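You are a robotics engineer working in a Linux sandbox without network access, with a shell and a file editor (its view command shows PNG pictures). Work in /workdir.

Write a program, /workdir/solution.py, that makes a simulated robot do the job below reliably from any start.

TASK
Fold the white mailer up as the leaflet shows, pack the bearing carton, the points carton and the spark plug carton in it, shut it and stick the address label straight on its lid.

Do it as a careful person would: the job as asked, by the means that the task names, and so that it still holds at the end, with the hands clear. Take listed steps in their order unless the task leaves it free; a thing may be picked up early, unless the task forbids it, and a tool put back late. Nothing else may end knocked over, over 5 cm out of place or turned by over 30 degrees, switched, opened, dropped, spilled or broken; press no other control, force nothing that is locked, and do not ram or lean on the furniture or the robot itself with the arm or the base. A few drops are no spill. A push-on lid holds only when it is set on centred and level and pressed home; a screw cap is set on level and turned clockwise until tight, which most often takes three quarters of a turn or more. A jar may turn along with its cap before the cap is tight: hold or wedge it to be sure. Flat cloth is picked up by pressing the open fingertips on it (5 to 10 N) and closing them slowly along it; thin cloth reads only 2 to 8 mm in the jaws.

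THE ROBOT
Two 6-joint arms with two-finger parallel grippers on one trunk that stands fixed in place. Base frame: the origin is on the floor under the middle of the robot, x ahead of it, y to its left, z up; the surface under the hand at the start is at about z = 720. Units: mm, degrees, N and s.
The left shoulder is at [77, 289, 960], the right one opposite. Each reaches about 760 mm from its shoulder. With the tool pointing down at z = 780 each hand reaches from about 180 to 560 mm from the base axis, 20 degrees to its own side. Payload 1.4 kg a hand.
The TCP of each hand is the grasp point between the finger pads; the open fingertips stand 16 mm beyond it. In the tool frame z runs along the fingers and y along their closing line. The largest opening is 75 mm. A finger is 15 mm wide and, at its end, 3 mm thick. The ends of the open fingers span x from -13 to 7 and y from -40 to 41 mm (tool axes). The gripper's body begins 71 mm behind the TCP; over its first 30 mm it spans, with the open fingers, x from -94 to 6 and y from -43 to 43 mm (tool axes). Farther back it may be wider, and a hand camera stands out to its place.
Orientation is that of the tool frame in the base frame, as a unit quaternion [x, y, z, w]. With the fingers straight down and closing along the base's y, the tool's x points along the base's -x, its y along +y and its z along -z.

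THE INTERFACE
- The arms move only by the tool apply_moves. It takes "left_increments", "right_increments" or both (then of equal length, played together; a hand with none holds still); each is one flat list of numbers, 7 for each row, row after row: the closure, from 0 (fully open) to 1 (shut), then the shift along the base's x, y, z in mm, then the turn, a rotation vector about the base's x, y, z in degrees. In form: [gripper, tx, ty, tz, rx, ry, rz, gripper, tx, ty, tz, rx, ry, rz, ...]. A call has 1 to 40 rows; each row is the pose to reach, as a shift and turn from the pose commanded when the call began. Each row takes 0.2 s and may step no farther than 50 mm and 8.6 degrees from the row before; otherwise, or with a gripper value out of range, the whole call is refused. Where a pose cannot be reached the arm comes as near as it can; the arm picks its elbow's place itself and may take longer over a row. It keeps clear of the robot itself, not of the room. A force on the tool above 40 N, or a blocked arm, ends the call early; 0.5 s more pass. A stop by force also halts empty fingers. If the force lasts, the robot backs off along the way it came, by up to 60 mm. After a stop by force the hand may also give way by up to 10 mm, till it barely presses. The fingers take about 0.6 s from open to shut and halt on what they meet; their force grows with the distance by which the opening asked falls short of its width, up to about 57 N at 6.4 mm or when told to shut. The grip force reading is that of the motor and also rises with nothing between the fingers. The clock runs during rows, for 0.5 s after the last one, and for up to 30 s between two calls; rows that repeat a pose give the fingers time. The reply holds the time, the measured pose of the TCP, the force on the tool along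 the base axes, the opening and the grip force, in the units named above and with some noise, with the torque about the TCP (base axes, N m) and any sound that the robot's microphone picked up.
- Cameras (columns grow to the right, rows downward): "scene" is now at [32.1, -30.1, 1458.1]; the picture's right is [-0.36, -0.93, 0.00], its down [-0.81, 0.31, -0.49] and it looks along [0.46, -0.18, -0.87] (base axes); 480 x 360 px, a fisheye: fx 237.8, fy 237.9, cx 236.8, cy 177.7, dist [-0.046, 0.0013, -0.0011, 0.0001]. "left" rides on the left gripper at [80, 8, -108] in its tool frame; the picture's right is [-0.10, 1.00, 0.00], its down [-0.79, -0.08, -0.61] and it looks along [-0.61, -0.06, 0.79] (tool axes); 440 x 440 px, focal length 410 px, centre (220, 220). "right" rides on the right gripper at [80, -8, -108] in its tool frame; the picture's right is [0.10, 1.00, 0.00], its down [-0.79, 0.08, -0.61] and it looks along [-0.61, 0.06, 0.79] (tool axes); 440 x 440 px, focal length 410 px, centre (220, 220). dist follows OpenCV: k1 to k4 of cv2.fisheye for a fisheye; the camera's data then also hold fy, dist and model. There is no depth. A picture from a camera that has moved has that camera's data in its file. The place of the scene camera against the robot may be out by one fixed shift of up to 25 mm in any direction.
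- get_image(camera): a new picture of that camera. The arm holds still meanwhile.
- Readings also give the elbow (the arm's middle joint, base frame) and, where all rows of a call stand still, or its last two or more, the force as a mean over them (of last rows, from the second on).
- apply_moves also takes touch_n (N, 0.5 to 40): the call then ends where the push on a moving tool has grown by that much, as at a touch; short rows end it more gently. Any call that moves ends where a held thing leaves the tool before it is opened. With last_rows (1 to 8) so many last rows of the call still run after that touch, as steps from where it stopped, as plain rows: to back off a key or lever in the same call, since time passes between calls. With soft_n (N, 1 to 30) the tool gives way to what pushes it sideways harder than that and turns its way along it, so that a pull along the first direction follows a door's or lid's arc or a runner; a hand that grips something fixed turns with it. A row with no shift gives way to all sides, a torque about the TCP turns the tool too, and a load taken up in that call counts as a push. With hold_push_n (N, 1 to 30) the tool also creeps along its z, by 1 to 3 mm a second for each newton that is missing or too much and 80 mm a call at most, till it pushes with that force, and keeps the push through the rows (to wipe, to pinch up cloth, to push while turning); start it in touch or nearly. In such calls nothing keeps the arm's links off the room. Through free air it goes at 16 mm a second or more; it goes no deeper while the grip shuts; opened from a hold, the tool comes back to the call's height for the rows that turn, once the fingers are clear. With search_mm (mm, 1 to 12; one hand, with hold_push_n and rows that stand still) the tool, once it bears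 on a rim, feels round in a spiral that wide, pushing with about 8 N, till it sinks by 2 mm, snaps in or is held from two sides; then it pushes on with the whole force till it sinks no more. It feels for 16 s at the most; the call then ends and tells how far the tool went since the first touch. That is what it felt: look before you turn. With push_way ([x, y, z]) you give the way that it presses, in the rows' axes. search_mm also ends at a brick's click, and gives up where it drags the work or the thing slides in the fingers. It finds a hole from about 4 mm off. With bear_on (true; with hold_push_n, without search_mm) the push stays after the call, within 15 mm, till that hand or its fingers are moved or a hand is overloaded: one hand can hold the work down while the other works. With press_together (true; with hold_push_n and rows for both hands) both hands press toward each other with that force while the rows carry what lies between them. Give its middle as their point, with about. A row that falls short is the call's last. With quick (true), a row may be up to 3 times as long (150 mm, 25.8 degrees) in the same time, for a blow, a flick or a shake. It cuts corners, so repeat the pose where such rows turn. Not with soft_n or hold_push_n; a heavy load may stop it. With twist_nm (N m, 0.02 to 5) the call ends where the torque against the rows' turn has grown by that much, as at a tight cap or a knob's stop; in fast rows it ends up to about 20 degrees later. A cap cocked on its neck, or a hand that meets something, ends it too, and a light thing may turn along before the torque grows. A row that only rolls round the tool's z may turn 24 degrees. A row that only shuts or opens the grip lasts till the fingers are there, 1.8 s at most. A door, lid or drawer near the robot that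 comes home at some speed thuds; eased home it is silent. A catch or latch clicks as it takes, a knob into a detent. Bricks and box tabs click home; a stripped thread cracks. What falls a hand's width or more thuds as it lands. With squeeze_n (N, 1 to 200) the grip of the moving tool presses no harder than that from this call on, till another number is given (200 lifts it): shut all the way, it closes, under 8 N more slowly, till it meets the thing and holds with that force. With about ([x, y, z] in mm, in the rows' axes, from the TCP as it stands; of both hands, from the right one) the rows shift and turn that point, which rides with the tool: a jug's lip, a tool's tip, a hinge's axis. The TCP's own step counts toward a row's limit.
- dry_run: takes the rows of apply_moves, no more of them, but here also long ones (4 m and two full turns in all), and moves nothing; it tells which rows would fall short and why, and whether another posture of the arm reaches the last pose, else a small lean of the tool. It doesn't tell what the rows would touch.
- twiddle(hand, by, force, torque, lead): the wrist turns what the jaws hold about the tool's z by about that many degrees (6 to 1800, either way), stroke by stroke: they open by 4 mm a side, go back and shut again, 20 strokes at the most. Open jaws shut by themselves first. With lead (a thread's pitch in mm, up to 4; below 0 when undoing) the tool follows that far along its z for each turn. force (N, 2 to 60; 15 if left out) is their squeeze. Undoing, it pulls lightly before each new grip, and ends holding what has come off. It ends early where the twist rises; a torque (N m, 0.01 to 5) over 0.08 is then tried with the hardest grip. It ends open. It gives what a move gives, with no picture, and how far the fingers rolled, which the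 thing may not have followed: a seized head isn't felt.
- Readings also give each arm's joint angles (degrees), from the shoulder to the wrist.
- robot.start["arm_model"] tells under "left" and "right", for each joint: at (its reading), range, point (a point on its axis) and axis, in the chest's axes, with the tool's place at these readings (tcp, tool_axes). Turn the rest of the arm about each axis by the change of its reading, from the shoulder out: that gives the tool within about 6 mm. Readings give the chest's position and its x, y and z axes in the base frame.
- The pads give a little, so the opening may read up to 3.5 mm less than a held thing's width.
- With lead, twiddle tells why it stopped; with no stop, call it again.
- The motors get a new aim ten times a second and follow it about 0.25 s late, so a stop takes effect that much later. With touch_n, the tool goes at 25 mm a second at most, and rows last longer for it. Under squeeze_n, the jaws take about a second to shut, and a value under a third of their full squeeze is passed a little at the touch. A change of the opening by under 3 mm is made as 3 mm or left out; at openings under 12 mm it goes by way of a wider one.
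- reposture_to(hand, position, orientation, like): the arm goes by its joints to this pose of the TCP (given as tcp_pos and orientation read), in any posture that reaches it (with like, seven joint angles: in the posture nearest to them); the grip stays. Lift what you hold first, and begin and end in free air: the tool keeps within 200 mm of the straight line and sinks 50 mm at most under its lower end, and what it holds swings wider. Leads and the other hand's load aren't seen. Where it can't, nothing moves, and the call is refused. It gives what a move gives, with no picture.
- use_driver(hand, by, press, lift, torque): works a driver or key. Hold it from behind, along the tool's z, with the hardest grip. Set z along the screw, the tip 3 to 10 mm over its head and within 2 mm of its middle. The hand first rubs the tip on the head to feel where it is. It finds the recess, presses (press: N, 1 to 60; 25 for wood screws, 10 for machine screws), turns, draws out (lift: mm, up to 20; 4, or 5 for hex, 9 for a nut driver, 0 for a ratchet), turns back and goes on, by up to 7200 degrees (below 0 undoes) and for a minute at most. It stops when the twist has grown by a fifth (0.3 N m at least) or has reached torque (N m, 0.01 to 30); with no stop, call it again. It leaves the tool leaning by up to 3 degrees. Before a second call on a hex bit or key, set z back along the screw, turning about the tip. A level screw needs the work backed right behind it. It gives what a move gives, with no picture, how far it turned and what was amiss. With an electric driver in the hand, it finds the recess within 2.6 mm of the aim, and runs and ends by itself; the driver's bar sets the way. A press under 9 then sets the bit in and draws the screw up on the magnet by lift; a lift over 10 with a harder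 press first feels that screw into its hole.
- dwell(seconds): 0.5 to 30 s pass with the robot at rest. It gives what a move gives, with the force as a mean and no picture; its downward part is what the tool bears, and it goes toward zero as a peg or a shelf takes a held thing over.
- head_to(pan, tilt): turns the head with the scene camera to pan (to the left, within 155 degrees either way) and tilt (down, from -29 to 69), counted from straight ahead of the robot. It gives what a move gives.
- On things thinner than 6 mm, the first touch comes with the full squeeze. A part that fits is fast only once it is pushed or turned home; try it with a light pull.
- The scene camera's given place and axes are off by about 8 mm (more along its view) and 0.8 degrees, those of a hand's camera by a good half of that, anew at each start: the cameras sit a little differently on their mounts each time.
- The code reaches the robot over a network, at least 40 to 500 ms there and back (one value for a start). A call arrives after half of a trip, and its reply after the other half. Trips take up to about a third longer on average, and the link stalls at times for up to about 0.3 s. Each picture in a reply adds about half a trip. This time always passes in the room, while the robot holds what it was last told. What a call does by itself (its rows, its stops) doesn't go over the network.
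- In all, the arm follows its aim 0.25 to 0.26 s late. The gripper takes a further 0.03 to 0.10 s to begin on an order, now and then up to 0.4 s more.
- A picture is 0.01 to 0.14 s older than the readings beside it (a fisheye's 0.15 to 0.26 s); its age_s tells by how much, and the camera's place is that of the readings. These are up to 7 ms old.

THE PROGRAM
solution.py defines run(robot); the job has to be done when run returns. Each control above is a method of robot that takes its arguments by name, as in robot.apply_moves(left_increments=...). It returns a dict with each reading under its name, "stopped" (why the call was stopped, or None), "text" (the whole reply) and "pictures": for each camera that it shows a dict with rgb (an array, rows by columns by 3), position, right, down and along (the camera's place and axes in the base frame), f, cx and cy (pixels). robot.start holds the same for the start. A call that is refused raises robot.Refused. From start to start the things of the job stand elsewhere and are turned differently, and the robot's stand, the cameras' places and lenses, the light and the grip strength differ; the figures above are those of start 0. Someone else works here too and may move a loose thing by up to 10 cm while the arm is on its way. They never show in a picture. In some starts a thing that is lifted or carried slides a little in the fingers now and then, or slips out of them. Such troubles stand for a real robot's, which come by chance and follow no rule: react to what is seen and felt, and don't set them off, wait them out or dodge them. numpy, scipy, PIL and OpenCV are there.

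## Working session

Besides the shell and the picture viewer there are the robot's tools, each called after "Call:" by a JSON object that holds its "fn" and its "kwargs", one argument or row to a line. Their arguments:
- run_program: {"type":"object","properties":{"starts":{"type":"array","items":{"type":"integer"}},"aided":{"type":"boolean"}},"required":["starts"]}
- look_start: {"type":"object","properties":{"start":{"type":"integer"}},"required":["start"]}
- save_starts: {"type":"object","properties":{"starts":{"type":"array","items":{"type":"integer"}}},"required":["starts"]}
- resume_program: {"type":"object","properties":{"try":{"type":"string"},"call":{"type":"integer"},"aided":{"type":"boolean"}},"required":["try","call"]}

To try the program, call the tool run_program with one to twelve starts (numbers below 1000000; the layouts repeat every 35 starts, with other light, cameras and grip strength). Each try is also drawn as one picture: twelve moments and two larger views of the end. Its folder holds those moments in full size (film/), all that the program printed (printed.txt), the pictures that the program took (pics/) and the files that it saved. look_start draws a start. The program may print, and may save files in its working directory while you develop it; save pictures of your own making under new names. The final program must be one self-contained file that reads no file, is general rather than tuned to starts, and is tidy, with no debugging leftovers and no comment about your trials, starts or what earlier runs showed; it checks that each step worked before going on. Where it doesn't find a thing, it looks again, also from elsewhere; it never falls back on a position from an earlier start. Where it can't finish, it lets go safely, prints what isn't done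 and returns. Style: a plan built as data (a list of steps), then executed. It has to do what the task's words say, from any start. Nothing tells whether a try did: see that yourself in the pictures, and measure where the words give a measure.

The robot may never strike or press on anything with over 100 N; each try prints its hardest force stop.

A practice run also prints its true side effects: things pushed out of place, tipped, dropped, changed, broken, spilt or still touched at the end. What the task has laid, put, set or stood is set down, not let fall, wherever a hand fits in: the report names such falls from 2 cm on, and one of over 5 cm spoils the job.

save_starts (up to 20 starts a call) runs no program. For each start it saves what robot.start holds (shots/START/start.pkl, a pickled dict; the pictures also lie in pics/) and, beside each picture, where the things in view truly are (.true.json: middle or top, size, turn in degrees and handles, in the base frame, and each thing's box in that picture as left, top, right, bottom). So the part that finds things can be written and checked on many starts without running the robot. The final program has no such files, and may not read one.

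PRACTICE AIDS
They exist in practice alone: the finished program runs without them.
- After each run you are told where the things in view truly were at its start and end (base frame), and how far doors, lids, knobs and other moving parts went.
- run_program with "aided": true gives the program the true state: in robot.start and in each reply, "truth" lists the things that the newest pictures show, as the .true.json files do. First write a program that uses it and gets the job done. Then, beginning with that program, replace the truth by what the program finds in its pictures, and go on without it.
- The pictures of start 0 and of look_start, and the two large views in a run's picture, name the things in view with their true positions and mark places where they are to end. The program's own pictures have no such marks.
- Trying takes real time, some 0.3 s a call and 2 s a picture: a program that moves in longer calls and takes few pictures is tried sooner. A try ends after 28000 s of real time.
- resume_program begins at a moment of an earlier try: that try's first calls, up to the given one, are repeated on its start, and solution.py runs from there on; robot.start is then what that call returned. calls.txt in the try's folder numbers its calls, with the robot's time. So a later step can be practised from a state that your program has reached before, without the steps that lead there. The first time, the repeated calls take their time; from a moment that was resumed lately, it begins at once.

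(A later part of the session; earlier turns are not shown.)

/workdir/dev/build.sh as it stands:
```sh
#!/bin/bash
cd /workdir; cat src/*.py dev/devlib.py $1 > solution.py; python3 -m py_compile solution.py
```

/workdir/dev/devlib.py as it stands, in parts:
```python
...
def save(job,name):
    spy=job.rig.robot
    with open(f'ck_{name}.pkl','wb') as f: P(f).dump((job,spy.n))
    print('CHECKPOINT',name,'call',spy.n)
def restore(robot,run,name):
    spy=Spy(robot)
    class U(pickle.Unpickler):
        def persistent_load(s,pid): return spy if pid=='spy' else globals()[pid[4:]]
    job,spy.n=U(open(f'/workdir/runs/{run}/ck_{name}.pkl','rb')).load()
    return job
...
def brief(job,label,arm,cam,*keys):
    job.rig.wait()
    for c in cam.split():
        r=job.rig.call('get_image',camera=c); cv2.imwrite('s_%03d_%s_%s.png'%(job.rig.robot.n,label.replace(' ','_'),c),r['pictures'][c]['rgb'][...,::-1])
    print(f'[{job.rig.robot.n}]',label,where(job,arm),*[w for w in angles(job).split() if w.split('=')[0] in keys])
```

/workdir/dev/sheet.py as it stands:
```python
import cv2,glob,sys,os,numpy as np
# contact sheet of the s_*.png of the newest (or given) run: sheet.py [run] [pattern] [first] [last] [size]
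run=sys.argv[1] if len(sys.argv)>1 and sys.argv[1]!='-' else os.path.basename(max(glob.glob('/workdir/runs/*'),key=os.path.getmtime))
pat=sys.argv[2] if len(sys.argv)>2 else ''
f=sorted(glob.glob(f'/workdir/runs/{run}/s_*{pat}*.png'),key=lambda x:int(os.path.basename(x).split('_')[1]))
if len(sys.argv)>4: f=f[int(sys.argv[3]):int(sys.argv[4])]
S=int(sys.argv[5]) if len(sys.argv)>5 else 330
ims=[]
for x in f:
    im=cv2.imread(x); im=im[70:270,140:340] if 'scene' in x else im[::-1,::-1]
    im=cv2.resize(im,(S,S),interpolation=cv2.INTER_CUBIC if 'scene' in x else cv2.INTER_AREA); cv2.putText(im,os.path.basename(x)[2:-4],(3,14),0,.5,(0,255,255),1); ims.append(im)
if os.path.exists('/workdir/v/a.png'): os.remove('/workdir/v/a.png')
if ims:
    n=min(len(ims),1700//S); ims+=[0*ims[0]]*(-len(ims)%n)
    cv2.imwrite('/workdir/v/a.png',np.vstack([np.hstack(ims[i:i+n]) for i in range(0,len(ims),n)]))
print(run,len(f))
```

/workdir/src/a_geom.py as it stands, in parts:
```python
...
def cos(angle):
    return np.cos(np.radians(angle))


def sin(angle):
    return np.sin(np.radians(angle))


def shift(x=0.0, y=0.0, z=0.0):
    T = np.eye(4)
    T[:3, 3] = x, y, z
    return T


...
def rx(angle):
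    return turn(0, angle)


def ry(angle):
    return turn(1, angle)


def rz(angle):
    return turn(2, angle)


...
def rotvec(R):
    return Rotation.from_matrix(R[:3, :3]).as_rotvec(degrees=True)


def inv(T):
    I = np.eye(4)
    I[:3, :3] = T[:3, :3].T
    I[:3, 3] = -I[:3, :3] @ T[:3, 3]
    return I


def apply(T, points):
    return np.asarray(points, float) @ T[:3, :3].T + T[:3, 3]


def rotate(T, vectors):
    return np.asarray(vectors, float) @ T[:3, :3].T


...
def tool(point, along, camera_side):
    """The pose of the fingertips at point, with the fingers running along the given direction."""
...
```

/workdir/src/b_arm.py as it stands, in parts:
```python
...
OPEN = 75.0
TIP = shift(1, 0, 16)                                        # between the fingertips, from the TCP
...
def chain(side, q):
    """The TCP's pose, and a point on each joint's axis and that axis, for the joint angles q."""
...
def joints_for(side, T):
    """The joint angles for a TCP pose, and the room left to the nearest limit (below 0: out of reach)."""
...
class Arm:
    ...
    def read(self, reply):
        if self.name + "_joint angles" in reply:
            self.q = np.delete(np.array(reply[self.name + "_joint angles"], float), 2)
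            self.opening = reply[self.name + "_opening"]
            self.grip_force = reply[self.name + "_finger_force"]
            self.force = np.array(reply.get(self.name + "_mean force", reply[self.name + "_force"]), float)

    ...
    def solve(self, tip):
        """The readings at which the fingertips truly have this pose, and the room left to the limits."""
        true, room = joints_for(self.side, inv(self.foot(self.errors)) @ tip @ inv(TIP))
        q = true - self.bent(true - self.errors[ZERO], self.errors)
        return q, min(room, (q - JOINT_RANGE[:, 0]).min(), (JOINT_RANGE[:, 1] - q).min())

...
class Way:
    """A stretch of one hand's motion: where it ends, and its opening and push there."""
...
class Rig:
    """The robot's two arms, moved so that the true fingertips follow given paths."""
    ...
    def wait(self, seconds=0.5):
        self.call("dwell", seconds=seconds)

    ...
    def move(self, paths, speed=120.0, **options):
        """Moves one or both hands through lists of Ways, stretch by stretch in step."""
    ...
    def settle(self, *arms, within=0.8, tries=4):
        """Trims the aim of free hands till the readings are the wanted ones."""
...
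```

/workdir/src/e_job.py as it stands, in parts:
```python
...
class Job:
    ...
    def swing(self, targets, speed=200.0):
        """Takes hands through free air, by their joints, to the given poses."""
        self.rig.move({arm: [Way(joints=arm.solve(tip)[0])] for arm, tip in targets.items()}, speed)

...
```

Call:
{"fn": "resume_program", "kwargs": {
  "try": "008_start18",
  "call": 113,
  "aided": true
}}

```text
start 18: the program ran to its end; ended at 285 s after 72 calls; force stops 0; side effects: pk mailer is still touched; picture: runs/013_start18/film.png
truly, at the start (base frame, mm): white mailer middle [434.0, 31.0, 721.0], turned -88.0 degrees; bearing carton middle [612.0, 225.0, 729.0], turned 66.0 degrees; white mailer inside top [438.0, 31.0, 723.0], turned -88.0 degrees; points carton middle [446.0, -271.0, 730.0], turned -70.0 degrees; spark plug carton middle [565.0, 334.0, 732.0], turned -166.0 degrees; address label middle [598.0, -321.0, 795.0], turned -72.0 degrees; white mailer right front ear middle [347.0, -100.0, 721.0], turned to -0.0 degrees (shut 90.0, open 0.0); white mailer front wall middle [342.0, 28.0, 721.0], turned to 0.0 degrees (shut 90.0, open 0.0); white mailer right outer wall middle [438.0, -103.0, 721.0], turned to 0.0 degrees (shut 90.0, open 0.0); white mailer right wall top middle [439.0, -137.0, 721.0], turned to 0.0 degrees (shut 90.0, open 0.0); white mailer right inner wall middle [440.0, -171.0, 721.0], turned to 0.0 degrees (shut 90.0, open 0.0); white mailer left front ear middle [339.0, 155.0, 721.0], turned to -0.0 degrees (shut 90.0, open 0.0); white mailer right back ear middle [529.0, -94.0, 721.0], turned to 0.0 degrees (shut 90.0, open 0.0); white mailer left inner wall middle [428.0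, 232.0, 721.0], turned to 0.0 degrees (shut 90.0, open 0.0); white mailer back wall middle [526.0, 33.0, 721.0], turned to -0.0 degrees (shut 90.0, open 0.0); white mailer left outer wall middle [430.0, 164.0, 721.0], turned to 0.0 degrees (shut 90.0, open 0.0)
truly, at the end (base frame, mm): white mailer middle [435.0, 30.0, 721.0], turned -89.0 degrees; bearing carton middle [612.0, 225.0, 729.0], turned 66.0 degrees; white mailer inside top [439.0, 30.0, 723.0], turned -89.0 degrees; points carton middle [446.0, -271.0, 730.0], turned -70.0 degrees; spark plug carton middle [565.0, 334.0, 732.0], turned -166.0 degrees; white mailer right outer wall middle [437.0, -104.0, 721.0], turned to 0.0 degrees (shut 90.0, open 0.0); white mailer front wall middle [343.0, 29.0, 722.0], turned to 1.3 degrees (shut 90.0, open 0.0); white mailer left front ear middle [342.0, 156.0, 722.0], turned to -0.0 degrees (shut 90.0, open 0.0); white mailer back wall middle [527.0, 32.0, 721.0], turned to -0.0 degrees (shut 90.0, open 0.0); white mailer right wall top middle [438.0, -138.0, 721.0], turned to -0.0 degrees (shut 90.0, open 0.0); white mailer right front ear middle [347.0, -99.0, 722.0], turned to -0.0 degrees (shut 90.0, open 0.0); white mailer right back ear middle [528.0, -96.0, 722.0], turned to 0.0 degrees (shut 90.0, open 0.0); white mailer right inner wall middle [439.0, -171.0, 721.0], turned to 0.0 degrees (shut 90.0, open 0.0); white mailer lid middle [618.0, 33.0, 721.0], turned to 0.0 degrees (shut 90.0, open 0.0); white mailer left back ear middle [524.0, 159.0, 721.0], turned to 0.0 degrees (shut 90.0, open 0.0); white mailer left lid wing middle [617.0, 148.0, 721.0], turned to 0.0 degrees (shut 90.0, open 0.0)
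truly, parts that move: white mailer right front ear turns from 90 (shut) to 0 (open) degrees: -0 at the start, -0 to -0 on the way, -0 at the end; white mailer front wall turns from 90 (shut) to 0 (open) degrees: 0 at the start, 0 to 1.5 on the way, 1.3 at the end; white mailer right outer wall turns from 90 (shut) to 0 (open) degrees: 0 at the start, 0 to 0 on the way, 0 at the end; white mailer right wall top turns from 90 (shut) to 0 (open) degrees: 0 at the start, 0 to 0 on the way, -0 at the end; white mailer right inner wall turns from 90 (shut) to 0 (open) degrees: 0 at the start, 0 to 0 on the way, 0 at the end; white mailer left front ear turns from 90 (shut) to 0 (open) degrees: -0 at the start, -0 to -0 on the way, -0 at the end; white mailer right back ear turns from 90 (shut) to 0 (open) degrees: 0 at the start, 0 to 0 on the way, 0 at the end; white mailer left inner wall turns from 90 (shut) to 0 (open) degrees: 0 at the start, 0 to 0 on the way, -0 at the end
[125] V1 down l [ -62.1 -129.5   -0.3] F[-0.3 -0.1  0.8] w0 fW=0
[128] push l [ -61.6 -120.9    0.4] F[-0.3 -3.3  1.5] w0 fW=0
[131] up8 l [ -63.  -119.2    3.9] F[ 0.3 -0.9 -1. ] w0 fW=1
[134] up16 l [ -60.5 -110.7   13. ] F[ 0.2 -0.2 -1.1] w0 fW=1
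[137] off l [ -63.5 -134.6   59.5] F[-0.   0.1 -1.2] w0 fW=1
[149] V2 down l [ -63.8 -131.7    0.2] F[-0.1 -1.4  4.8] w0 fW=1
[152] push l [ -64.8 -130.    -0.3] F[-0.5 -8.1  9.4] w0 fW=1
[155] up8 l [ -61.8 -116.1    5.2] F[-0.2 -1.1 -0.9] w0 fW=1
[158] up16 l [ -57.7 -111.6   12.6] F[-0.  -0.6 -1. ] w0 fW=1
[161] off l [ -61.7 -133.8   59.7] F[ 0.5 -0.3 -1.1] w0 fW=1
[173] V3 down l [ -61.2 -115.6    2.9] F[ 0.2 -0.4  4.3] w30 fW=1
[176] push l [ -61.5 -102.4    2.5] F[-1.1 -2.9  2.8] w30 fW=1
[179] up8 l [ -60.9 -102.4    5.8] F[ 0.3 -1.1 -1.3] w30 fW=1
[182] up16 l [-59.  -97.3  15.1] F[ 0.4 -0.5 -1.1] w30 fW=1
[185] off l [ -61.4 -118.6   62.5] F[ 0.3 -0.  -1. ] w30 fW=1
CHECKPOINT front call 185
```

```bash
cd /workdir && cat > dev/x.py <<'EOF'
def run(robot):
    job=restore(robot,'008_start18','hold')
    rig,L,R,B=job.rig,job.left,job.right,job.frame
    rig.move({R:[Way(push=(0,0,-20))]},25)
    for name,a,w,f in (('pad',8,30,5),('pad',8,30,9),):
        t=lambda y,z:B@tool((-10-20,y,z),(0.0,sin(a),-cos(a)),(-1,0,0))@shift(0,0,0)
        if w:
            t0=t; s=np.sign((inv(B)@t0(0,0))[1,1]); t=lambda y,z:t0(y,z)@shift(0,s*(w/2+2),0)
        job.swing({L:t(-130,60)}); rig.move({L:[Way(t(-128,10),width=w)]}); rig.settle(L)
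        rig.move({L:[t(-128,0.8)]},20);
        rig.move({L:[t(-116,0.8)]},20); brief(job,name+' touch',L,'','fW')
        rig.move({L:[Way(t(-122,0.8),push=rotate(B,(0,f,0)))]},20); brief(job,'push %d'%f,L,'left','fW')
        rig.move({L:[t(-122,6)]},15); brief(job,'up6',L,'left','fW')
        rig.move({L:[t(-121,12)]},15); brief(job,'up12',L,'left','fW')
        rig.move({L:[Way(t(-135,12),push=(0,0,0)),t(-135,60)]},40); brief(job,'off',L,'left','fW')
    # scoop on the left inner wall
    a=26
    t0=lambda x,z:B@tool((x,0,z),(cos(a),0,-sin(a)),(0,1,0))
    s=np.sign((inv(B)@t0(0,0))[2,1]); t=lambda x,z:t0(x,z)@shift(0,s*39.5,0)
    print(L.solve(t(-240,0)))
    job.swing({L:B@tool((-240,0,120),(0.5,0,-1),(0,-1,0))}); rig.move({L:[Way(width=75)]})
    t0=lambda x,z:B@tool((x,0,z),(cos(a),0,-sin(a)),(0,-1,0))
    s=np.sign((inv(B)@t0(0,0))[2,1])
    print(L.solve(t(-240,0)))
    job.swing({L:t(-245,50)}); rig.move({L:[t(-242,10)]}); rig.settle(L)
    rig.move({L:[t(-242,-1)]},20); brief(job,'down',L,'left scene','LinW','LoutW','LWtop')
    for x,z in ((-233,-1),(-228,-1),(-224,-1),(-224,10),(-215,10),(-200,10)):
        rig.move({L:[t(x,z)]},15); brief(job,f'{x} {z}',L,'left','LinW','LoutW','LWtop')
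    save(job,'front')
EOF
dev/build.sh dev/x.py
```

```text
(no output)
```

Call:
{"fn": "resume_program", "kwargs": {
  "try": "008_start18",
  "call": 113,
  "aided": true
}}

```text
start 18: the program crashed; ended at 250 s after 40 calls; force stops 0; side effects: pk mailer is still touched; pk mailer front is still touched; picture: runs/014_start18/film.png
truly, at the start (base frame, mm): white mailer middle [434.0, 31.0, 721.0], turned -88.0 degrees; bearing carton middle [612.0, 225.0, 729.0], turned 66.0 degrees; white mailer inside top [438.0, 31.0, 723.0], turned -88.0 degrees; points carton middle [446.0, -271.0, 730.0], turned -70.0 degrees; spark plug carton middle [565.0, 334.0, 732.0], turned -166.0 degrees; address label middle [598.0, -321.0, 795.0], turned -72.0 degrees; white mailer right front ear middle [347.0, -100.0, 721.0], turned to -0.0 degrees (shut 90.0, open 0.0); white mailer front wall middle [342.0, 28.0, 721.0], turned to 0.0 degrees (shut 90.0, open 0.0); white mailer right outer wall middle [438.0, -103.0, 721.0], turned to 0.0 degrees (shut 90.0, open 0.0); white mailer right wall top middle [439.0, -137.0, 721.0], turned to 0.0 degrees (shut 90.0, open 0.0); white mailer right inner wall middle [440.0, -171.0, 721.0], turned to 0.0 degrees (shut 90.0, open 0.0); white mailer left front ear middle [339.0, 155.0, 721.0], turned to -0.0 degrees (shut 90.0, open 0.0); white mailer right back ear middle [529.0, -94.0, 721.0], turned to 0.0 degrees (shut 90.0, open 0.0); white mailer left inner wall middle [428.0, 232.0, 721.0], turned to 0.0 degrees (shut 90.0, open 0.0); white mailer back wall middle [526.0, 33.0, 721.0], turned to -0.0 degrees (shut 90.0, open 0.0); white mailer left outer wall middle [430.0, 164.0, 721.0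], turned to 0.0 degrees (shut 90.0, open 0.0)
truly, at the end (base frame, mm): white mailer middle [436.0, 29.0, 721.0], turned -89.0 degrees; bearing carton middle [612.0, 225.0, 729.0], turned 66.0 degrees; white mailer inside top [440.0, 30.0, 723.0], turned -89.0 degrees; points carton middle [446.0, -271.0, 730.0], turned -70.0 degrees; white mailer front wall middle [345.0, 28.0, 722.0], turned to 0.4 degrees (shut 90.0, open 0.0); white mailer right outer wall middle [438.0, -105.0, 722.0], turned to 0.0 degrees (shut 90.0, open 0.0); white mailer left front ear middle [344.0, 156.0, 722.0], turned to 0.0 degrees (shut 90.0, open 0.0); white mailer back wall middle [529.0, 31.0, 721.0], turned to -0.0 degrees (shut 90.0, open 0.0); white mailer right wall top middle [439.0, -138.0, 722.0], turned to -0.0 degrees (shut 90.0, open 0.0); white mailer right front ear middle [348.0, -99.0, 722.0], turned to 0.0 degrees (shut 90.0, open 0.0); white mailer right back ear middle [529.0, -97.0, 721.0], turned to 0.0 degrees (shut 90.0, open 0.0); white mailer right inner wall middle [439.0, -172.0, 722.0], turned to -0.0 degrees (shut 90.0, open 0.0); white mailer lid middle [619.0, 32.0, 721.0], turned to 0.0 degrees (shut 90.0, open 0.0); white mailer left back ear middle [525.0, 158.0, 722.0], turned to 0.0 degrees (shut 90.0, open 0.0); white mailer left lid wing middle [618.0, 147.0, 722.0], turned to 0.0 degrees (shut 90.0, open 0.0); white mailer tuck flap middle [706.0, 33.0, 722.0], turned to 0.0 degrees (shut 90.0, open 0.0)
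truly, parts that move: white mailer right front ear turns from 90 (shut) to 0 (open) degrees: -0 at the start, -0 to -0 on the way, 0 at the end; white mailer front wall turns from 90 (shut) to 0 (open) degrees: 0 at the start, 0 to 5.9 on the way, 0.4 at the end; white mailer right outer wall turns from 90 (shut) to 0 (open) degrees: 0 at the start, 0 to 0 on the way, 0 at the end; white mailer right wall top turns from 90 (shut) to 0 (open) degrees: 0 at the start, 0 to 0 on the way, -0 at the end; white mailer right inner wall turns from 90 (shut) to 0 (open) degrees: 0 at the start, 0 to 0 on the way, -0 at the end; white mailer left front ear turns from 90 (shut) to 0 (open) degrees: -0 at the start, -0 to -0 on the way, 0 at the end; white mailer right back ear turns from 90 (shut) to 0 (open) degrees: 0 at the start, 0 to 0 on the way, 0 at the end; white mailer left inner wall turns from 90 (shut) to 0 (open) degrees: 0 at the start, 0 to 0 on the way, 0 at the end
[127] pad touch l [ -30.1 -104.5    1.8] F[-1.1 -2.2  0.6] w30 fW=0
[130] push 5 l [ -29.3 -102.9    2.4] F[ 1.5 -2.7  0.3] w31 fW=0
[133] up6 l [ -29.3 -102.8    3.6] F[ 0.4 -3.2 -2.1] w31 fW=1
[136] up12 l [ -29.2 -102.7    8.7] F[ 0.5 -3.9 -3. ] w31 fW=6
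[139] off l [ -35.  -116.3   61.2] F[ 0.1 -0.2 -0.9] w30 fW=1
[152] pad touch l [ -30.1 -103.9    2.3] F[-1.  -1.9  0.8] w30 fW=0
   [153] left hand out of reach, approached as far as the arm can: row 5 (row 5: the arm would meet the other arm; short by 10.0 mm and 2.0 degrees)
Traceback (most recent call last):
  File "solution.py", line 716, in run
    rig.move({L:[Way(t(-122,0.8),push=rotate(B,(0,f,0)))]},20); brief(job,'push %d'%f,L,'left','fW')
    ~~~~~~~~^^^^^^^^^^^^^^^^^^^^^^^^^^^^^^^^^^^^^^^^^^^^^^^^^^
  File "solution.py", line 309, in move
    self.send(aims, **options)
    ~~~~~~~~~^^^^^^^^^^^^^^^^^
  File "solution.py", line 280, in send
    raise Failed("a move was cut short: %s" % (reply["stopped"] or "out of reach"))
<run_path>.Failed: a move was cut short: out of reach
```

```bash
cd /workdir && cat >> dev/devlib.py <<'EOF'
_wait=Rig.wait
def _logged(s,seconds=0.5):
    _wait(s,seconds)
    if isinstance(s.robot,Spy):
        with open('log.txt','a') as f:
            for a in s.arms: print(a.side,*a.aim,*a.q,*a.force,*s.robot.last[a.name+'_wrist_torque'],file=f)
Rig.wait=_logged
EOF
cat > dev/x.py <<'EOF'
def run(robot):
    job=restore(robot,'008_start18','cal')
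    rig,L,R,B=job.rig,job.left,job.right,job.frame
    hold=lambda z:B@tool((60,0,z),(-.5,0,-1),(0,1,0))
    print(R.solve(hold(0)))
    hold=lambda z:B@tool((60,0,z),(-.5,0,-1),(0,-1,0))
    job.swing({R:hold(100)}); rig.move({R:[Way(hold(15),width=0)]}); rig.settle(R)
    rig.move({R:[hold(3),Way(push=(0,0,-15))]},25)
    save(job,'hold')
    K=('LinW','LoutW','LWtop')
    a=26
    t0=lambda x,z:B@tool((x,0,z),(cos(a),0,-sin(a)),(0,-1,0))
    s=np.sign((inv(B)@t0(0,0))[2,1]); t=lambda x,z:t0(x,z)@shift(0,s*39.5,0)
    print(L.solve(t(-240,0)))
    job.swing({L:t(-245,70)}); rig.move({L:[t(-242,10)]}); rig.settle(L)
    rig.move({L:[t(-242,-1)]},20); brief(job,'down',L,'left scene',*K)
    for x,z in ((-233,-1),(-228,-1),(-224,-1),(-224,10),(-215,10),(-200,10)):
        rig.move({L:[t(x,z)]},15); brief(job,f'{x} {z}',L,'left',*K)
    save(job,'scoop')
EOF
dev/build.sh dev/x.py
```

```text
(no output)
```

Call:
{"fn": "resume_program", "kwargs": {
  "try": "008_start18",
  "call": 66,
  "aided": true
}}

```text
start 18: the program ran to its end; ended at 185 s after 40 calls; force stops 0; side effects: pk mailer is still touched; pk mailer left inner is still touched; picture: runs/015_start18/film.png
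truly, at the start (base frame, mm): white mailer middle [434.0, 31.0, 721.0], turned -88.0 degrees; bearing carton middle [612.0, 225.0, 729.0], turned 66.0 degrees; white mailer inside top [438.0, 31.0, 723.0], turned -88.0 degrees; points carton middle [446.0, -271.0, 730.0], turned -70.0 degrees; spark plug carton middle [565.0, 334.0, 732.0], turned -166.0 degrees; address label middle [598.0, -321.0, 795.0], turned -72.0 degrees; white mailer right front ear middle [347.0, -100.0, 721.0], turned to -0.0 degrees (shut 90.0, open 0.0); white mailer front wall middle [342.0, 28.0, 721.0], turned to 0.0 degrees (shut 90.0, open 0.0); white mailer right outer wall middle [438.0, -103.0, 721.0], turned to 0.0 degrees (shut 90.0, open 0.0); white mailer right wall top middle [439.0, -137.0, 721.0], turned to 0.0 degrees (shut 90.0, open 0.0); white mailer right inner wall middle [440.0, -171.0, 721.0], turned to 0.0 degrees (shut 90.0, open 0.0); white mailer left front ear middle [339.0, 155.0, 721.0], turned to -0.0 degrees (shut 90.0, open 0.0); white mailer right back ear middle [529.0, -94.0, 721.0], turned to 0.0 degrees (shut 90.0, open 0.0); white mailer left inner wall middle [428.0, 232.0, 721.0], turned to 0.0 degrees (shut 90.0, open 0.0); white mailer back wall middle [526.0, 33.0, 721.0], turned to -0.0 degrees (shut 90.0, open 0.0); white mailer left outer wall middle [430.0, 164.0, 721.0], turned to 0.0 degrees (shut 90.0, open 0.0)
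truly, at the end (base frame, mm): white mailer middle [435.0, 28.0, 721.0], turned -88.0 degrees; bearing carton middle [612.0, 225.0, 729.0], turned 66.0 degrees; white mailer inside top [439.0, 28.0, 723.0], turned -88.0 degrees; points carton middle [446.0, -271.0, 730.0], turned -70.0 degrees; white mailer left inner wall middle [429.0, 229.0, 722.0], turned to -0.0 degrees (shut 90.0, open 0.0); white mailer right outer wall middle [438.0, -106.0, 721.0], turned to 0.0 degrees (shut 90.0, open 0.0); white mailer left wall top middle [430.0, 196.0, 722.0], turned to -0.0 degrees (shut 90.0, open 0.0); white mailer left outer wall middle [431.0, 162.0, 722.0], turned to 0.0 degrees (shut 90.0, open 0.0); white mailer right wall top middle [439.0, -140.0, 722.0], turned to 0.0 degrees (shut 90.0, open 0.0); white mailer right front ear middle [348.0, -102.0, 722.0], turned to 0.0 degrees (shut 90.0, open 0.0); white mailer right back ear middle [529.0, -97.0, 722.0], turned to 0.0 degrees (shut 90.0, open 0.0); white mailer front wall middle [343.0, 25.0, 722.0], turned to 0.0 degrees (shut 90.0, open 0.0); white mailer back wall middle [527.0, 31.0, 721.0], turned to 0.0 degrees (shut 90.0, open 0.0); white mailer right inner wall middle [440.0, -173.0, 722.0], turned to 0.0 degrees (shut 90.0, open 0.0); white mailer left front ear middle [340.0, 153.0, 722.0], turned to -0.0 degrees (shut 90.0, open 0.0); white mailer left back ear middle [522.0, 158.0, 722.0], turned to 0.0 degrees (shut 90.0, open 0.0)
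truly, parts that move: white mailer right front ear turns from 90 (shut) to 0 (open) degrees: -0 at the start, -0 to -0 on the way, 0 at the end; white mailer front wall turns from 90 (shut) to 0 (open) degrees: 0 at the start, 0 to 0 on the way, 0 at the end; white mailer right outer wall turns from 90 (shut) to 0 (open) degrees: 0 at the start, 0 to 0 on the way, 0 at the end; white mailer right wall top turns from 90 (shut) to 0 (open) degrees: 0 at the start, 0 to 0 on the way, 0 at the end; white mailer right inner wall turns from 90 (shut) to 0 (open) degrees: 0 at the start, 0 to 0 on the way, 0 at the end; white mailer left front ear turns from 90 (shut) to 0 (open) degrees: -0 at the start, -0 to -0 on the way, -0 at the end; white mailer right back ear turns from 90 (shut) to 0 (open) degrees: 0 at the start, 0 to 0 on the way, 0 at the end; white mailer left inner wall turns from 90 (shut) to 0 (open) degrees: 0 at the start, 0 to 0.7 on the way, -0 at the end
(array([  31.2,   42.3,  112.8,    7.9,   68.6, -143.5]), np.float64(-30.098724840427167))
CHECKPOINT hold call 77
(array([-14.6,  69.3,  72.3,  67.5,  31.2, -31. ]), np.float64(20.528099184645455))
[88] down l [-224.8   -1.3   35.8] F[ 0.2 -3.1  2.1] w75 LinW=0 LoutW=0 LWtop=0
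[91] -233 -1 l [-219.3   -0.9   36.1] F[-2.9  1.8  0.6] w75 LinW=0 LoutW=0 LWtop=0
[94] -228 -1 l [-214.8   -0.5   36. ] F[-2.9  1.7  0.5] w75 LinW=0 LoutW=0 LWtop=0
[97] -224 -1 l [-212.5   -0.    36.1] F[-4.2  2.   0.8] w75 LinW=0 LoutW=0 LWtop=0
[100] -224 10 l [-211.7   -0.9   41.6] F[-3.7  2.3 -1.5] w75 LinW=1 LoutW=2 LWtop=1
[103] -215 10 l [-210.2   -0.8   37.3] F[-6.1  1.5 -1.2] w75 LinW=1 LoutW=0 LWtop=0
[106] -200 10 l [-206.1    1.8   35.9] F[-10.8   0.6   1.1] w75 LinW=0 LoutW=0 LWtop=0
CHECKPOINT scoop call 106
```

```bash
cd /workdir && python3 dev/sheet.py - "" 0 8 400
```

```text
015_start18 8
```

View /workdir/v/a.png

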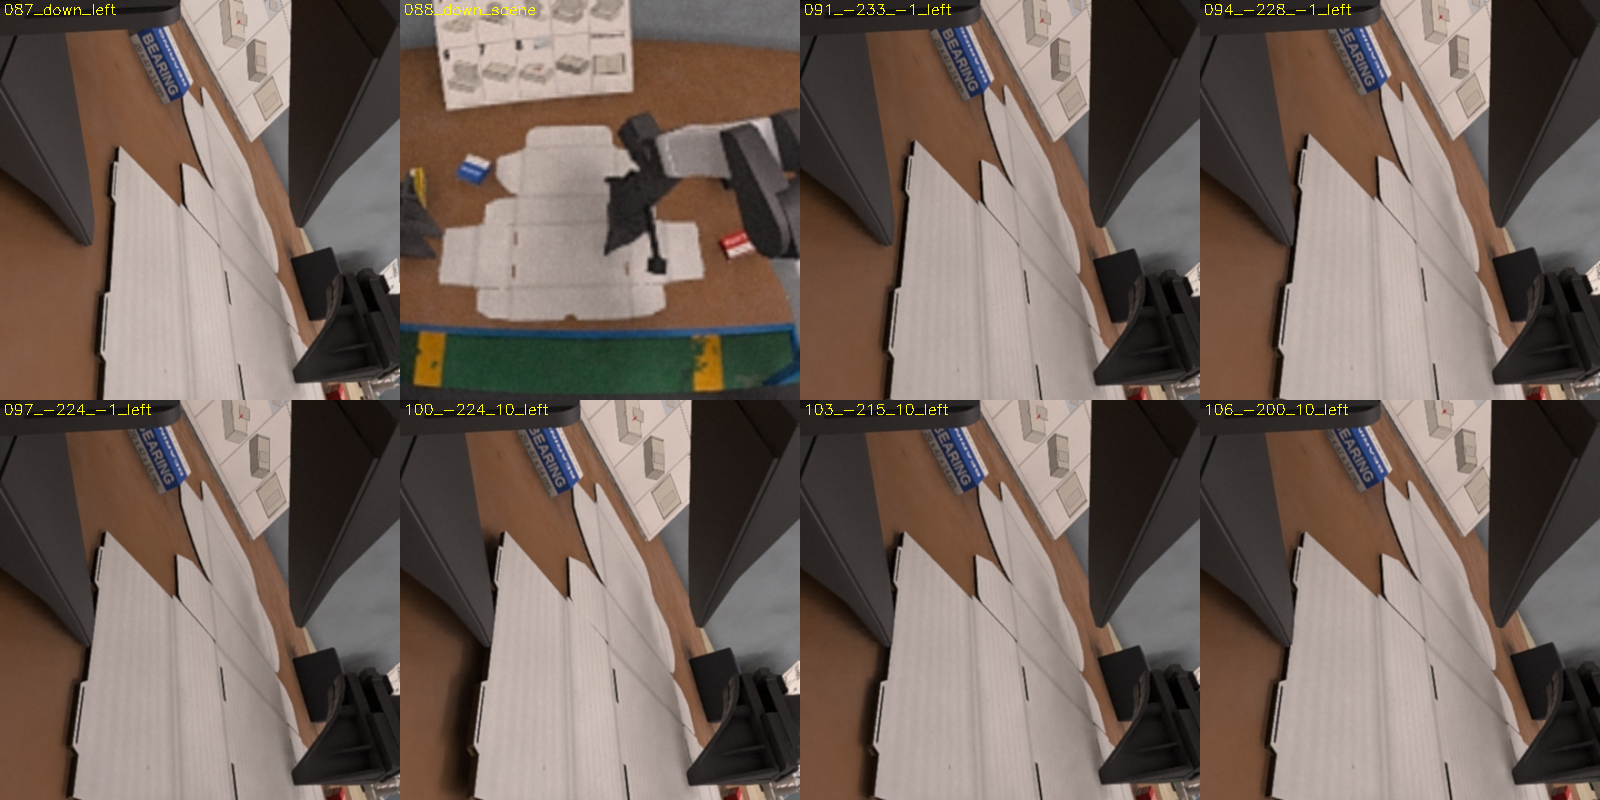

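```bash
cd /workdir && cat > dev/kfit.py <<'EOF'
import sys,glob,numpy as np
exec(open('/workdir/src/a_geom.py').read()+open('/workdir/src/b_arm.py').read())
np.set_printoptions(precision=2,suppress=True,linewidth=200)
D=np.vstack([np.loadtxt(f,ndmin=2) for r in sys.argv[1:] for f in glob.glob(f'/workdir/runs/{r}*/log.txt')])
X=[];Y=[]
for d in D:
    s=d[0];aim=d[1:7];q=d[7:13];F=d[13:16];M=d[16:19]
    T,P,A=chain(s,q); tau=(A*(np.cross((T[:3,3]-P)/1000,F)+M)).sum(1)
    X.append(np.radians(aim-q));Y.append(-tau)
X=np.array(X);Y=np.array(Y)
for j in range(6):
    k=(X[:,j]@Y[:,j])/(X[:,j]@X[:,j]); print(j,'K',round(k,1),'rms',np.std(Y[:,j]-k*X[:,j]).round(3),'range',np.degrees(X[:,j]).min().round(1),np.degrees(X[:,j]).max().round(1))
EOF
python3 dev/kfit.py 015
cat > dev/x.py <<'EOF'
def run(robot):
    job=restore(robot,'015_start18','hold')
    rig,L,R,B=job.rig,job.left,job.right,job.frame
    w=30
    def t(y,z,a=8):
        T=B@tool((-70,y,z),(0.25,sin(a),-cos(a)),(-1,0,0)); s=np.sign((inv(B)@T)[1,1]); return T@shift(0,s*(w/2+2),0)
    arc=lambda a,r=61:t(-61.5-r*cos(a),1+r*sin(a)-min(a/5,8),8+a/6)
    job.swing({L:t(-130,60)}); rig.move({L:[Way(t(-128,10),width=w)]}); rig.settle(L)
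    rig.move({L:[t(-128,1.5),t(-116,1.5)]},20); brief(job,'touch',L,'','fW')
    rig.move({L:[Way(t(-122,1.5),push=rotate(B,(0,6,0)))]},20); brief(job,'push',L,'left','fW')
    rig.move({L:[arc(10),arc(20)]},15); brief(job,'20',L,'left','fW')
    rig.move({L:[arc(30),Way(arc(45),push=rotate(B,(0,2,0)))]},15); brief(job,'45',L,'left','fW')
    rig.move({L:[Way(t(-125,35),push=(0,0,0))]},40); brief(job,'off',L,'left','fW')
    rig.wait(10); brief(job,'later',L,'left','fW')
    save(job,'f45')
EOF
dev/build.sh dev/x.py
```

```text
0 K 74.8 rms 0.296 range -0.2 2.8
1 K 74.5 rms 1.249 range -1.6 5.5
2 K 87.9 rms 0.583 range -0.9 2.6
3 K 13.0 rms 0.276 range -2.0 1.5
4 K 10.6 rms 0.135 range -4.7 7.9
5 K 10.9 rms 0.053 range -1.6 1.2
```

Call:
{"fn": "resume_program", "kwargs": {
  "try": "015_start18",
  "call": 77,
  "aided": true
}}

```text
start 18: the program ran to its end; ended at 197 s after 27 calls; force stops 0; side effects: pk mailer is still touched; picture: runs/016_start18/film.png
truly, at the start (base frame, mm): white mailer middle [434.0, 31.0, 721.0], turned -88.0 degrees; bearing carton middle [612.0, 225.0, 729.0], turned 66.0 degrees; white mailer inside top [438.0, 31.0, 723.0], turned -88.0 degrees; points carton middle [446.0, -271.0, 730.0], turned -70.0 degrees; spark plug carton middle [565.0, 334.0, 732.0], turned -166.0 degrees; address label middle [598.0, -321.0, 795.0], turned -72.0 degrees; white mailer right front ear middle [347.0, -100.0, 721.0], turned to -0.0 degrees (shut 90.0, open 0.0); white mailer front wall middle [342.0, 28.0, 721.0], turned to 0.0 degrees (shut 90.0, open 0.0); white mailer right outer wall middle [438.0, -103.0, 721.0], turned to 0.0 degrees (shut 90.0, open 0.0); white mailer right wall top middle [439.0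, -137.0, 721.0], turned to 0.0 degrees (shut 90.0, open 0.0); white mailer right inner wall middle [440.0, -171.0, 721.0], turned to 0.0 degrees (shut 90.0, open 0.0); white mailer left front ear middle [339.0, 155.0, 721.0], turned to -0.0 degrees (shut 90.0, open 0.0); white mailer right back ear middle [529.0, -94.0, 721.0], turned to 0.0 degrees (shut 90.0, open 0.0); white mailer left inner wall middle [428.0, 232.0, 721.0], turned to 0.0 degrees (shut 90.0, open 0.0); white mailer back wall middle [526.0, 33.0, 721.0], turned to -0.0 degrees (shut 90.0, open 0.0); white mailer left outer wall middle [430.0, 164.0, 721.0], turned to 0.0 degrees (shut 90.0, open 0.0)
truly, at the end (base frame, mm): white mailer middle [440.0, 29.0, 721.0], turned -91.0 degrees; bearing carton middle [612.0, 225.0, 729.0], turned 66.0 degrees; white mailer inside top [444.0, 29.0, 723.0], turned -91.0 degrees; points carton middle [446.0, -271.0, 730.0], turned -70.0 degrees; spark plug carton middle [565.0, 334.0, 732.0], turned -166.0 degrees; white mailer right outer wall middle [437.0, -105.0, 722.0], turned to 0.0 degrees (shut 90.0, open 0.0); white mailer left front ear middle [351.0, 158.0, 722.0], turned to 0.0 degrees (shut 90.0, open 0.0); white mailer front wall middle [348.0, 31.0, 721.0], turned to 0.0 degrees (shut 90.0, open 0.0); white mailer right front ear middle [347.0, -97.0, 722.0], turned to 0.0 degrees (shut 90.0, open 0.0); white mailer right back ear middle [528.0, -100.0, 722.0], turned to 0.0 degrees (shut 90.0, open 0.0); white mailer back wall middle [532.0, 28.0, 721.0], turned to 0.0 degrees (shut 90.0, open 0.0); white mailer right inner wall middle [436.0, -172.0, 722.0], turned to -0.0 degrees (shut 90.0, open 0.0); white mailer left outer wall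 middle [442.0, 163.0, 721.0], turned to -0.0 degrees (shut 90.0, open 0.0); white mailer right lid wing middle [621.0, -88.0, 722.0], turned to 0.0 degrees (shut 90.0, open 0.0); white mailer lid middle [622.0, 26.0, 721.0], turned to -0.0 degrees (shut 90.0, open 0.0); white mailer left back ear middle [532.0, 155.0, 722.0], turned to 0.0 degrees (shut 90.0, open 0.0)
truly, parts that move: white mailer right front ear turns from 90 (shut) to 0 (open) degrees: -0 at the start, -0 to -0 on the way, 0 at the end; white mailer front wall turns from 90 (shut) to 0 (open) degrees: 0 at the start, 0 to 0 on the way, 0 at the end; white mailer right outer wall turns from 90 (shut) to 0 (open) degrees: 0 at the start, 0 to 0 on the way, 0 at the end; white mailer right wall top turns from 90 (shut) to 0 (open) degrees: 0 at the start, 0 to 0 on the way, -0 at the end; white mailer right inner wall turns from 90 (shut) to 0 (open) degrees: 0 at the start, 0 to 0 on the way, -0 at the end; white mailer left front ear turns from 90 (shut) to 0 (open) degrees: -0 at the start, -0 to -0 on the way, 0 at the end; white mailer right back ear turns from 90 (shut) to 0 (open) degrees: 0 at the start, 0 to 0 on the way, 0 at the end; white mailer left inner wall turns from 90 (shut) to 0 (open) degrees: 0 at the start, 0 to 0 on the way, 0 at the end
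[89] touch l [ -73.5 -113.2    2.8] F[-0.9 -3.4  3.8] w30 fW=0
[92] push l [-69.1 -94.1   6.5] F[ 0.7 -2.7 -1.1] w31 fW=0
[95] 20 l [-57.7 -61.7  38.5] F[ 0.6  1.6 -0.7] w30 fW=0
[98] 45 l [-64.6 -64.6  49.8] F[ 0.4  0.7 -1.2] w30 fW=0
[101] off l [ -72.4 -107.3   35.3] F[-0.7 -0.8  0.4] w30 fW=0
[104] later l [ -72.1 -107.    35.1] F[-0.6 -0.9  0.2] w30 fW=0
CHECKPOINT f45 call 104
```

```bash
cd /workdir && cat > dev/x.py <<'EOF'
def run(robot):
    job=restore(robot,'008_start18','cal')
    rig,L,R,B=job.rig,job.left,job.right,job.frame
    def t(y,z,a,w):
        T=B@tool((-50,y,z),(0.0,-sin(a),-cos(a)),(-1,0,0)); s=np.sign((inv(B)@T)[1,1]); return T@shift(0,-s*(w/2+2),0)
    job.swing({L:t(-51,60,0,75)}); rig.move({L:[t(-51,10,-2,75)]}); rig.settle(L)
    rig.move({L:[t(-51,2.8,-2,75),Way(push=(0,0,-12))]},20); brief(job,'down',L,'left','fW')
    rig.move({L:[Way(t(-55,2.8,-2,60),width=60)]},15); brief(job,'close',L,'left','fW')
    for a,w,y in ((10,58,-56),(20,56,-57),(30,55,-58),(40,54,-59)):
        print(L.solve(t(y,2.8,a,w))[1])
        rig.move({L:[Way(t(y,2.8,a,w),width=w)]},40); brief(job,'tilt %d'%a,L,'left','fW'); print(L.grip_force)
    rig.move({L:[Way(t(y,2.8,a,75),width=75)]},40); brief(job,'open',L,'left','fW')
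    rig.wait(10); brief(job,'later',L,'left','fW')
    save(job,'f45')
EOF
dev/build.sh dev/x.py
```

```text
(no output)
```

Call:
{"fn": "resume_program", "kwargs": {
  "try": "008_start18",
  "call": 66,
  "aided": true
}}

```text
start 18: the program crashed; ended at 167 s after 25 calls; force stops 0; side effects: pk mailer is still touched; pk mailer front is still touched; picture: runs/017_start18/film.png
truly, at the start (base frame, mm): white mailer middle [434.0, 31.0, 721.0], turned -88.0 degrees; bearing carton middle [612.0, 225.0, 729.0], turned 66.0 degrees; white mailer inside top [438.0, 31.0, 723.0], turned -88.0 degrees; points carton middle [446.0, -271.0, 730.0], turned -70.0 degrees; spark plug carton middle [565.0, 334.0, 732.0], turned -166.0 degrees; address label middle [598.0, -321.0, 795.0], turned -72.0 degrees; white mailer right front ear middle [347.0, -100.0, 721.0], turned to -0.0 degrees (shut 90.0, open 0.0); white mailer front wall middle [342.0, 28.0, 721.0], turned to 0.0 degrees (shut 90.0, open 0.0); white mailer right outer wall middle [438.0, -103.0, 721.0], turned to 0.0 degrees (shut 90.0, open 0.0); white mailer right wall top middle [439.0, -137.0, 721.0], turned to 0.0 degrees (shut 90.0, open 0.0); white mailer right inner wall middle [440.0, -171.0, 721.0], turned to 0.0 degrees (shut 90.0, open 0.0); white mailer left front ear middle [339.0, 155.0, 721.0], turned to -0.0 degrees (shut 90.0, open 0.0); white mailer right back ear middle [529.0, -94.0, 721.0], turned to 0.0 degrees (shut 90.0, open 0.0); white mailer left inner wall middle [428.0, 232.0, 721.0], turned to 0.0 degrees (shut 90.0, open 0.0); white mailer back wall middle [526.0, 33.0, 721.0], turned to -0.0 degrees (shut 90.0, open 0.0); white mailer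 left outer wall middle [430.0, 164.0, 721.0], turned to 0.0 degrees (shut 90.0, open 0.0)
truly, at the end (base frame, mm): white mailer middle [435.0, 30.0, 722.0], turned -88.0 degrees; points carton middle [446.0, -271.0, 730.0], turned -70.0 degrees; address label middle [598.0, -321.0, 795.0], turned -72.0 degrees; white mailer front wall middle [344.0, 27.0, 721.0], turned to 0.0 degrees (shut 90.0, open 0.0); white mailer left front ear middle [341.0, 154.0, 722.0], turned to 0.0 degrees (shut 90.0, open 0.0); white mailer left outer wall middle [431.0, 164.0, 722.0], turned to 0.0 degrees (shut 90.0, open 0.0); white mailer right front ear middle [349.0, -100.0, 722.0], turned to 0.1 degrees (shut 90.0, open 0.0); white mailer back wall middle [527.0, 32.0, 722.0], turned to 0.0 degrees (shut 90.0, open 0.0); white mailer left back ear middle [522.0, 160.0, 722.0], turned to 0.0 degrees (shut 90.0, open 0.0); white mailer right outer wall middle [439.0, -104.0, 722.0], turned to 0.1 degrees (shut 90.0, open 0.0); white mailer right wall top middle [441.0, -138.0, 722.0], turned to -0.0 degrees (shut 90.0, open 0.0); white mailer right back ear middle [530.0, -95.0, 722.0], turned to 0.1 degrees (shut 90.0, open 0.0); white mailer right inner wall middle [442.0, -171.0, 722.0], turned to -0.0 degrees (shut 90.0, open 0.0); white mailer lid middle [618.0, 35.0, 722.0], turned to -0.0 degrees (shut 90.0, open 0.0); white mailer right lid wing middle [622.0, -79.0, 722.0], turned to 0.0 degrees (shut 90.0, open 0.0); white mailer tuck flap middle [704.0, 38.0, 722.0], turned to 0.0 degrees (shut 90.0, open 0.0)
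truly, parts that move: white mailer right front ear turns from 90 (shut) to 0 (open) degrees: -0 at the start, -0 to 0.1 on the way, 0.1 at the end; white mailer front wall turns from 90 (shut) to 0 (open) degrees: 0 at the start, 0 to 10.9 on the way, 0 at the end; white mailer right outer wall turns from 90 (shut) to 0 (open) degrees: 0 at the start, 0 to 0.1 on the way, 0.1 at the end; white mailer right wall top turns from 90 (shut) to 0 (open) degrees: 0 at the start, 0 to 0 on the way, -0 at the end; white mailer right inner wall turns from 90 (shut) to 0 (open) degrees: 0 at the start, 0 to 0 on the way, -0 at the end; white mailer left front ear turns from 90 (shut) to 0 (open) degrees: -0 at the start, -0 to -0 on the way, 0 at the end; white mailer right back ear turns from 90 (shut) to 0 (open) degrees: 0 at the start, 0 to 0.1 on the way, 0.1 at the end; white mailer left inner wall turns from 90 (shut) to 0 (open) degrees: 0 at the start, 0 to 0 on the way, -0 at the end
[79] down l [-50.  -92.4   0.6] F[-0.4 -2.3 15.3] w75 fW=0
[82] close l [-50.  -89.7   0.5] F[-0.8 -3.5 13.7] w61 fW=1
34.55358512691935
[85] tilt 10 l [-49.4 -88.3   6.3] F[-1.4 -3.8 12.3] w59 fW=11
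5.1
19.536005271803333
[88] tilt 20 l [-49.1 -85.   11.2] F[-1.6 -3.4 13.1] w57 fW=0
0.1
2.1695271041393767
[91] tilt 30 l [-48.3 -80.8  14.5] F[-2.1 -3.1 12.2] w53 fW=0
0.0
-25.24587556185209
Traceback (most recent call last):
  File "solution.py", line 722, in run
    rig.move({L:[Way(t(y,2.8,a,w),width=w)]},40); brief(job,'tilt %d'%a,L,'left','fW'); print(L.grip_force)
    ~~~~~~~~^^^^^^^^^^^^^^^^^^^^^^^^^^^^^^^^^^^^
  File "solution.py", line 302, in move
    raise Failed("the %s hand can't reach %s" % (arm.name, way.tip[:3, 3].round()))
<run_path>.Failed: the left hand can't reach [348.  73. 741.]
```

```bash
cd /workdir && python3 dev/sheet.py - "" 0 8 330
```

```text
017_start18 5
```

View /workdir/v/a.png

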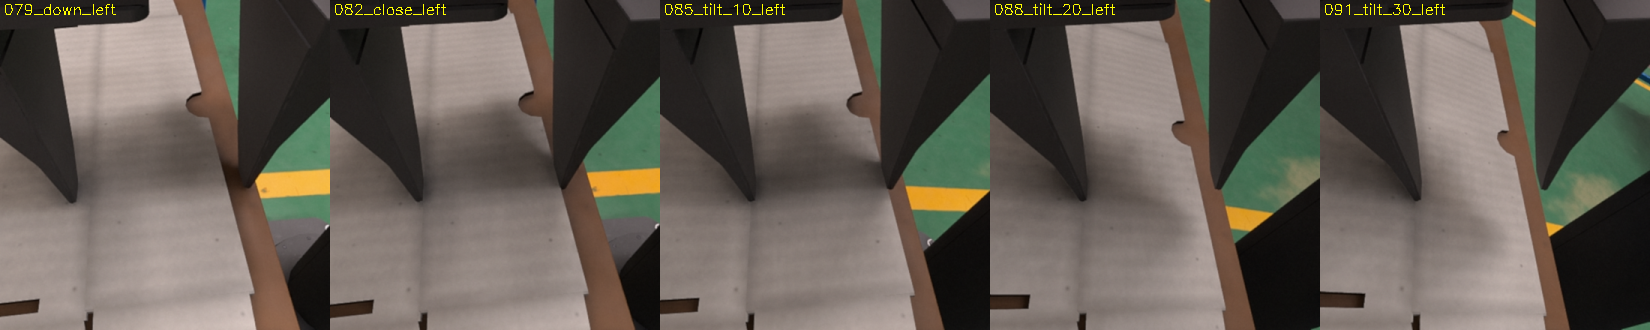

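```bash
cd /workdir && cat > dev/shape.py <<'EOF'
from scipy.spatial import ConvexHull, cKDTree
def _hullpts(v,step=4):
    v=np.array(v,float); h=ConvexHull(v); out=[]
    for a,b,c in v[h.simplices]:
        n=int(max(np.linalg.norm(a-b),np.linalg.norm(a-c),np.linalg.norm(b-c))/step)+1
        i,j=np.meshgrid(np.arange(n+1),np.arange(n+1)); m=i+j<=n
        out.append(a+np.outer(i[m]/n,b-a)+np.outer(j[m]/n,c-a))
    p=np.vstack(out); _,k=np.unique((p/(step*0.7)).round(),axis=0,return_index=True); return np.vstack([p[k],v])
def _box(x,y,z): return [(a,b,c) for a in x for b in y for c in z]
def _cyl(c,r,z): return [(c[0]+r*cos(a),c[1]+r*sin(a),h) for a in range(0,360,30) for h in z]
FINGER=[_hullpts([(-4,0,16.5),(6,0,16.5),(-4,1.5,16.5),(6,1.5,16.5),(6,0,0),(6,6,0),(-13,0,0),(-10,6,0)],2),
        _hullpts([(6,0,0),(6,6,0),(-13,0,0),(-10,6,0),(-30,0,-10),(-50,0,-32),(6,13,-20),(-35,13,-20),(6,0,-57),(6,30,-45),(6,30,-57),(-70,0,-45),(-60,28,-45),(-90,0,-53),(-90,0,-57),(-90,28,-57)])]
FINGER=np.vstack(FINGER)
PLATE=_hullpts(_box((-95,6),(-50,50),(-57,-85)),6); MOTOR=_hullpts(_cyl((-44,0),29,(-85,-195)),7)
def hand_points(side,width):
    cam=_hullpts(_box((76,100),(8*side-14,8*side+14),(-104,-132)),6); stalk=_hullpts(_box((-15,80),(-6,6),(-118,-128)),6)
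    f=FINGER+[0,width/2,0]
    return dict(f1=f,f2=f*[1,-1,1],plate=PLATE,motor=MOTOR,cam=cam,stalk=stalk)
_HP={}
def hand_cloud(side,width):
    k=(side,round(width))
    if k not in _HP:
        d=hand_points(side,k[1]); _HP[k]=np.vstack(list(d.values())),np.concatenate([[n]*len(p) for n,p in d.items()])
    return _HP[k]
def hand_gap(Ta,wa,Tb,wb):
    a,na=hand_cloud(1,wa); b,nb=hand_cloud(-1,wb)
    d,i=cKDTree(apply(Ta,a)).query(apply(Tb,b)); j=d.argmin(); return d[j],na[i[j]],nb[j]
EOF
sed -i 's#cat src/\*.py dev/devlib.py#cat src/*.py dev/devlib.py dev/shape.py#' dev/build.sh
cat >> dev/devlib.py <<'EOF'
import re
def dry(job,arm,tips):
    origin=chain(arm.side,arm.aim)[0]; flat=[]
    for T in tips:
        T=T@inv(TIP); flat+=[1-arm.width/OPEN,*(T[:3,3]-origin[:3,3]),*rotvec(T@inv(origin))]
    return job.rig.robot.dry_run(**{arm.name+'_increments':[float(v) for v in flat]})
EOF
cat > dev/x.py <<'EOF'
def run(robot):
    job=restore(robot,'008_start18','cal')
    rig,L,R,B=job.rig,job.left,job.right,job.frame
    rnd=np.random.default_rng(1); out=[]
    job.rig.robot.__class__.__getattr__=(lambda s,k:getattr(s.r,k))
    for tiltR,w,roll in ((35,75,0),(10,0,-40),(45,0,90),(20,40,60)):
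        TR=shift(430,-20,800)@rx(tiltR)@ry(180)@rz(roll)
        job.swing({R:TR,L:tool((400,250,850),(0,-.3,-1),(-1,0,0))}); rig.move({R:[Way(width=w)],L:[Way(width=rnd.choice([0,30,75]))]}); rig.wait()
        n=0
        while n<12:
            T=rx(-rnd.uniform(0,55))@ry(180-rnd.uniform(-5,35))@rz(rnd.uniform(-110,110)); e=np.array([430+rnd.uniform(-110,110),-40,800+rnd.uniform(-40,50)])
            tips=[shift(*(e+[0,d,0]))@T for d in np.arange(234,-1,-6)]
            if min(joints_for(1,t@inv(TIP))[1] for t in tips[:32])<2: continue
            n+=1
            t=dry(job,L,tips)['text']; m=re.search(r"row (\d+): the arm would meet the other arm",t)
            if m:
                k=int(m.group(1))-1; g=hand_gap(tips[k]@inv(TIP),L.width,chain(-1,R.q)[0],w)
                out.append((tips[k],L.width,R.q,w)); print('%.0f %s-%s'%g,'(k%d)'%k if k==0 else '',end='; ')
            else: print('-',end='; ')
        print()
    pickle.dump(out,open('meet.pkl','wb')); print(t[:400])
EOF
dev/build.sh dev/x.py
```

```text
(no output)
```

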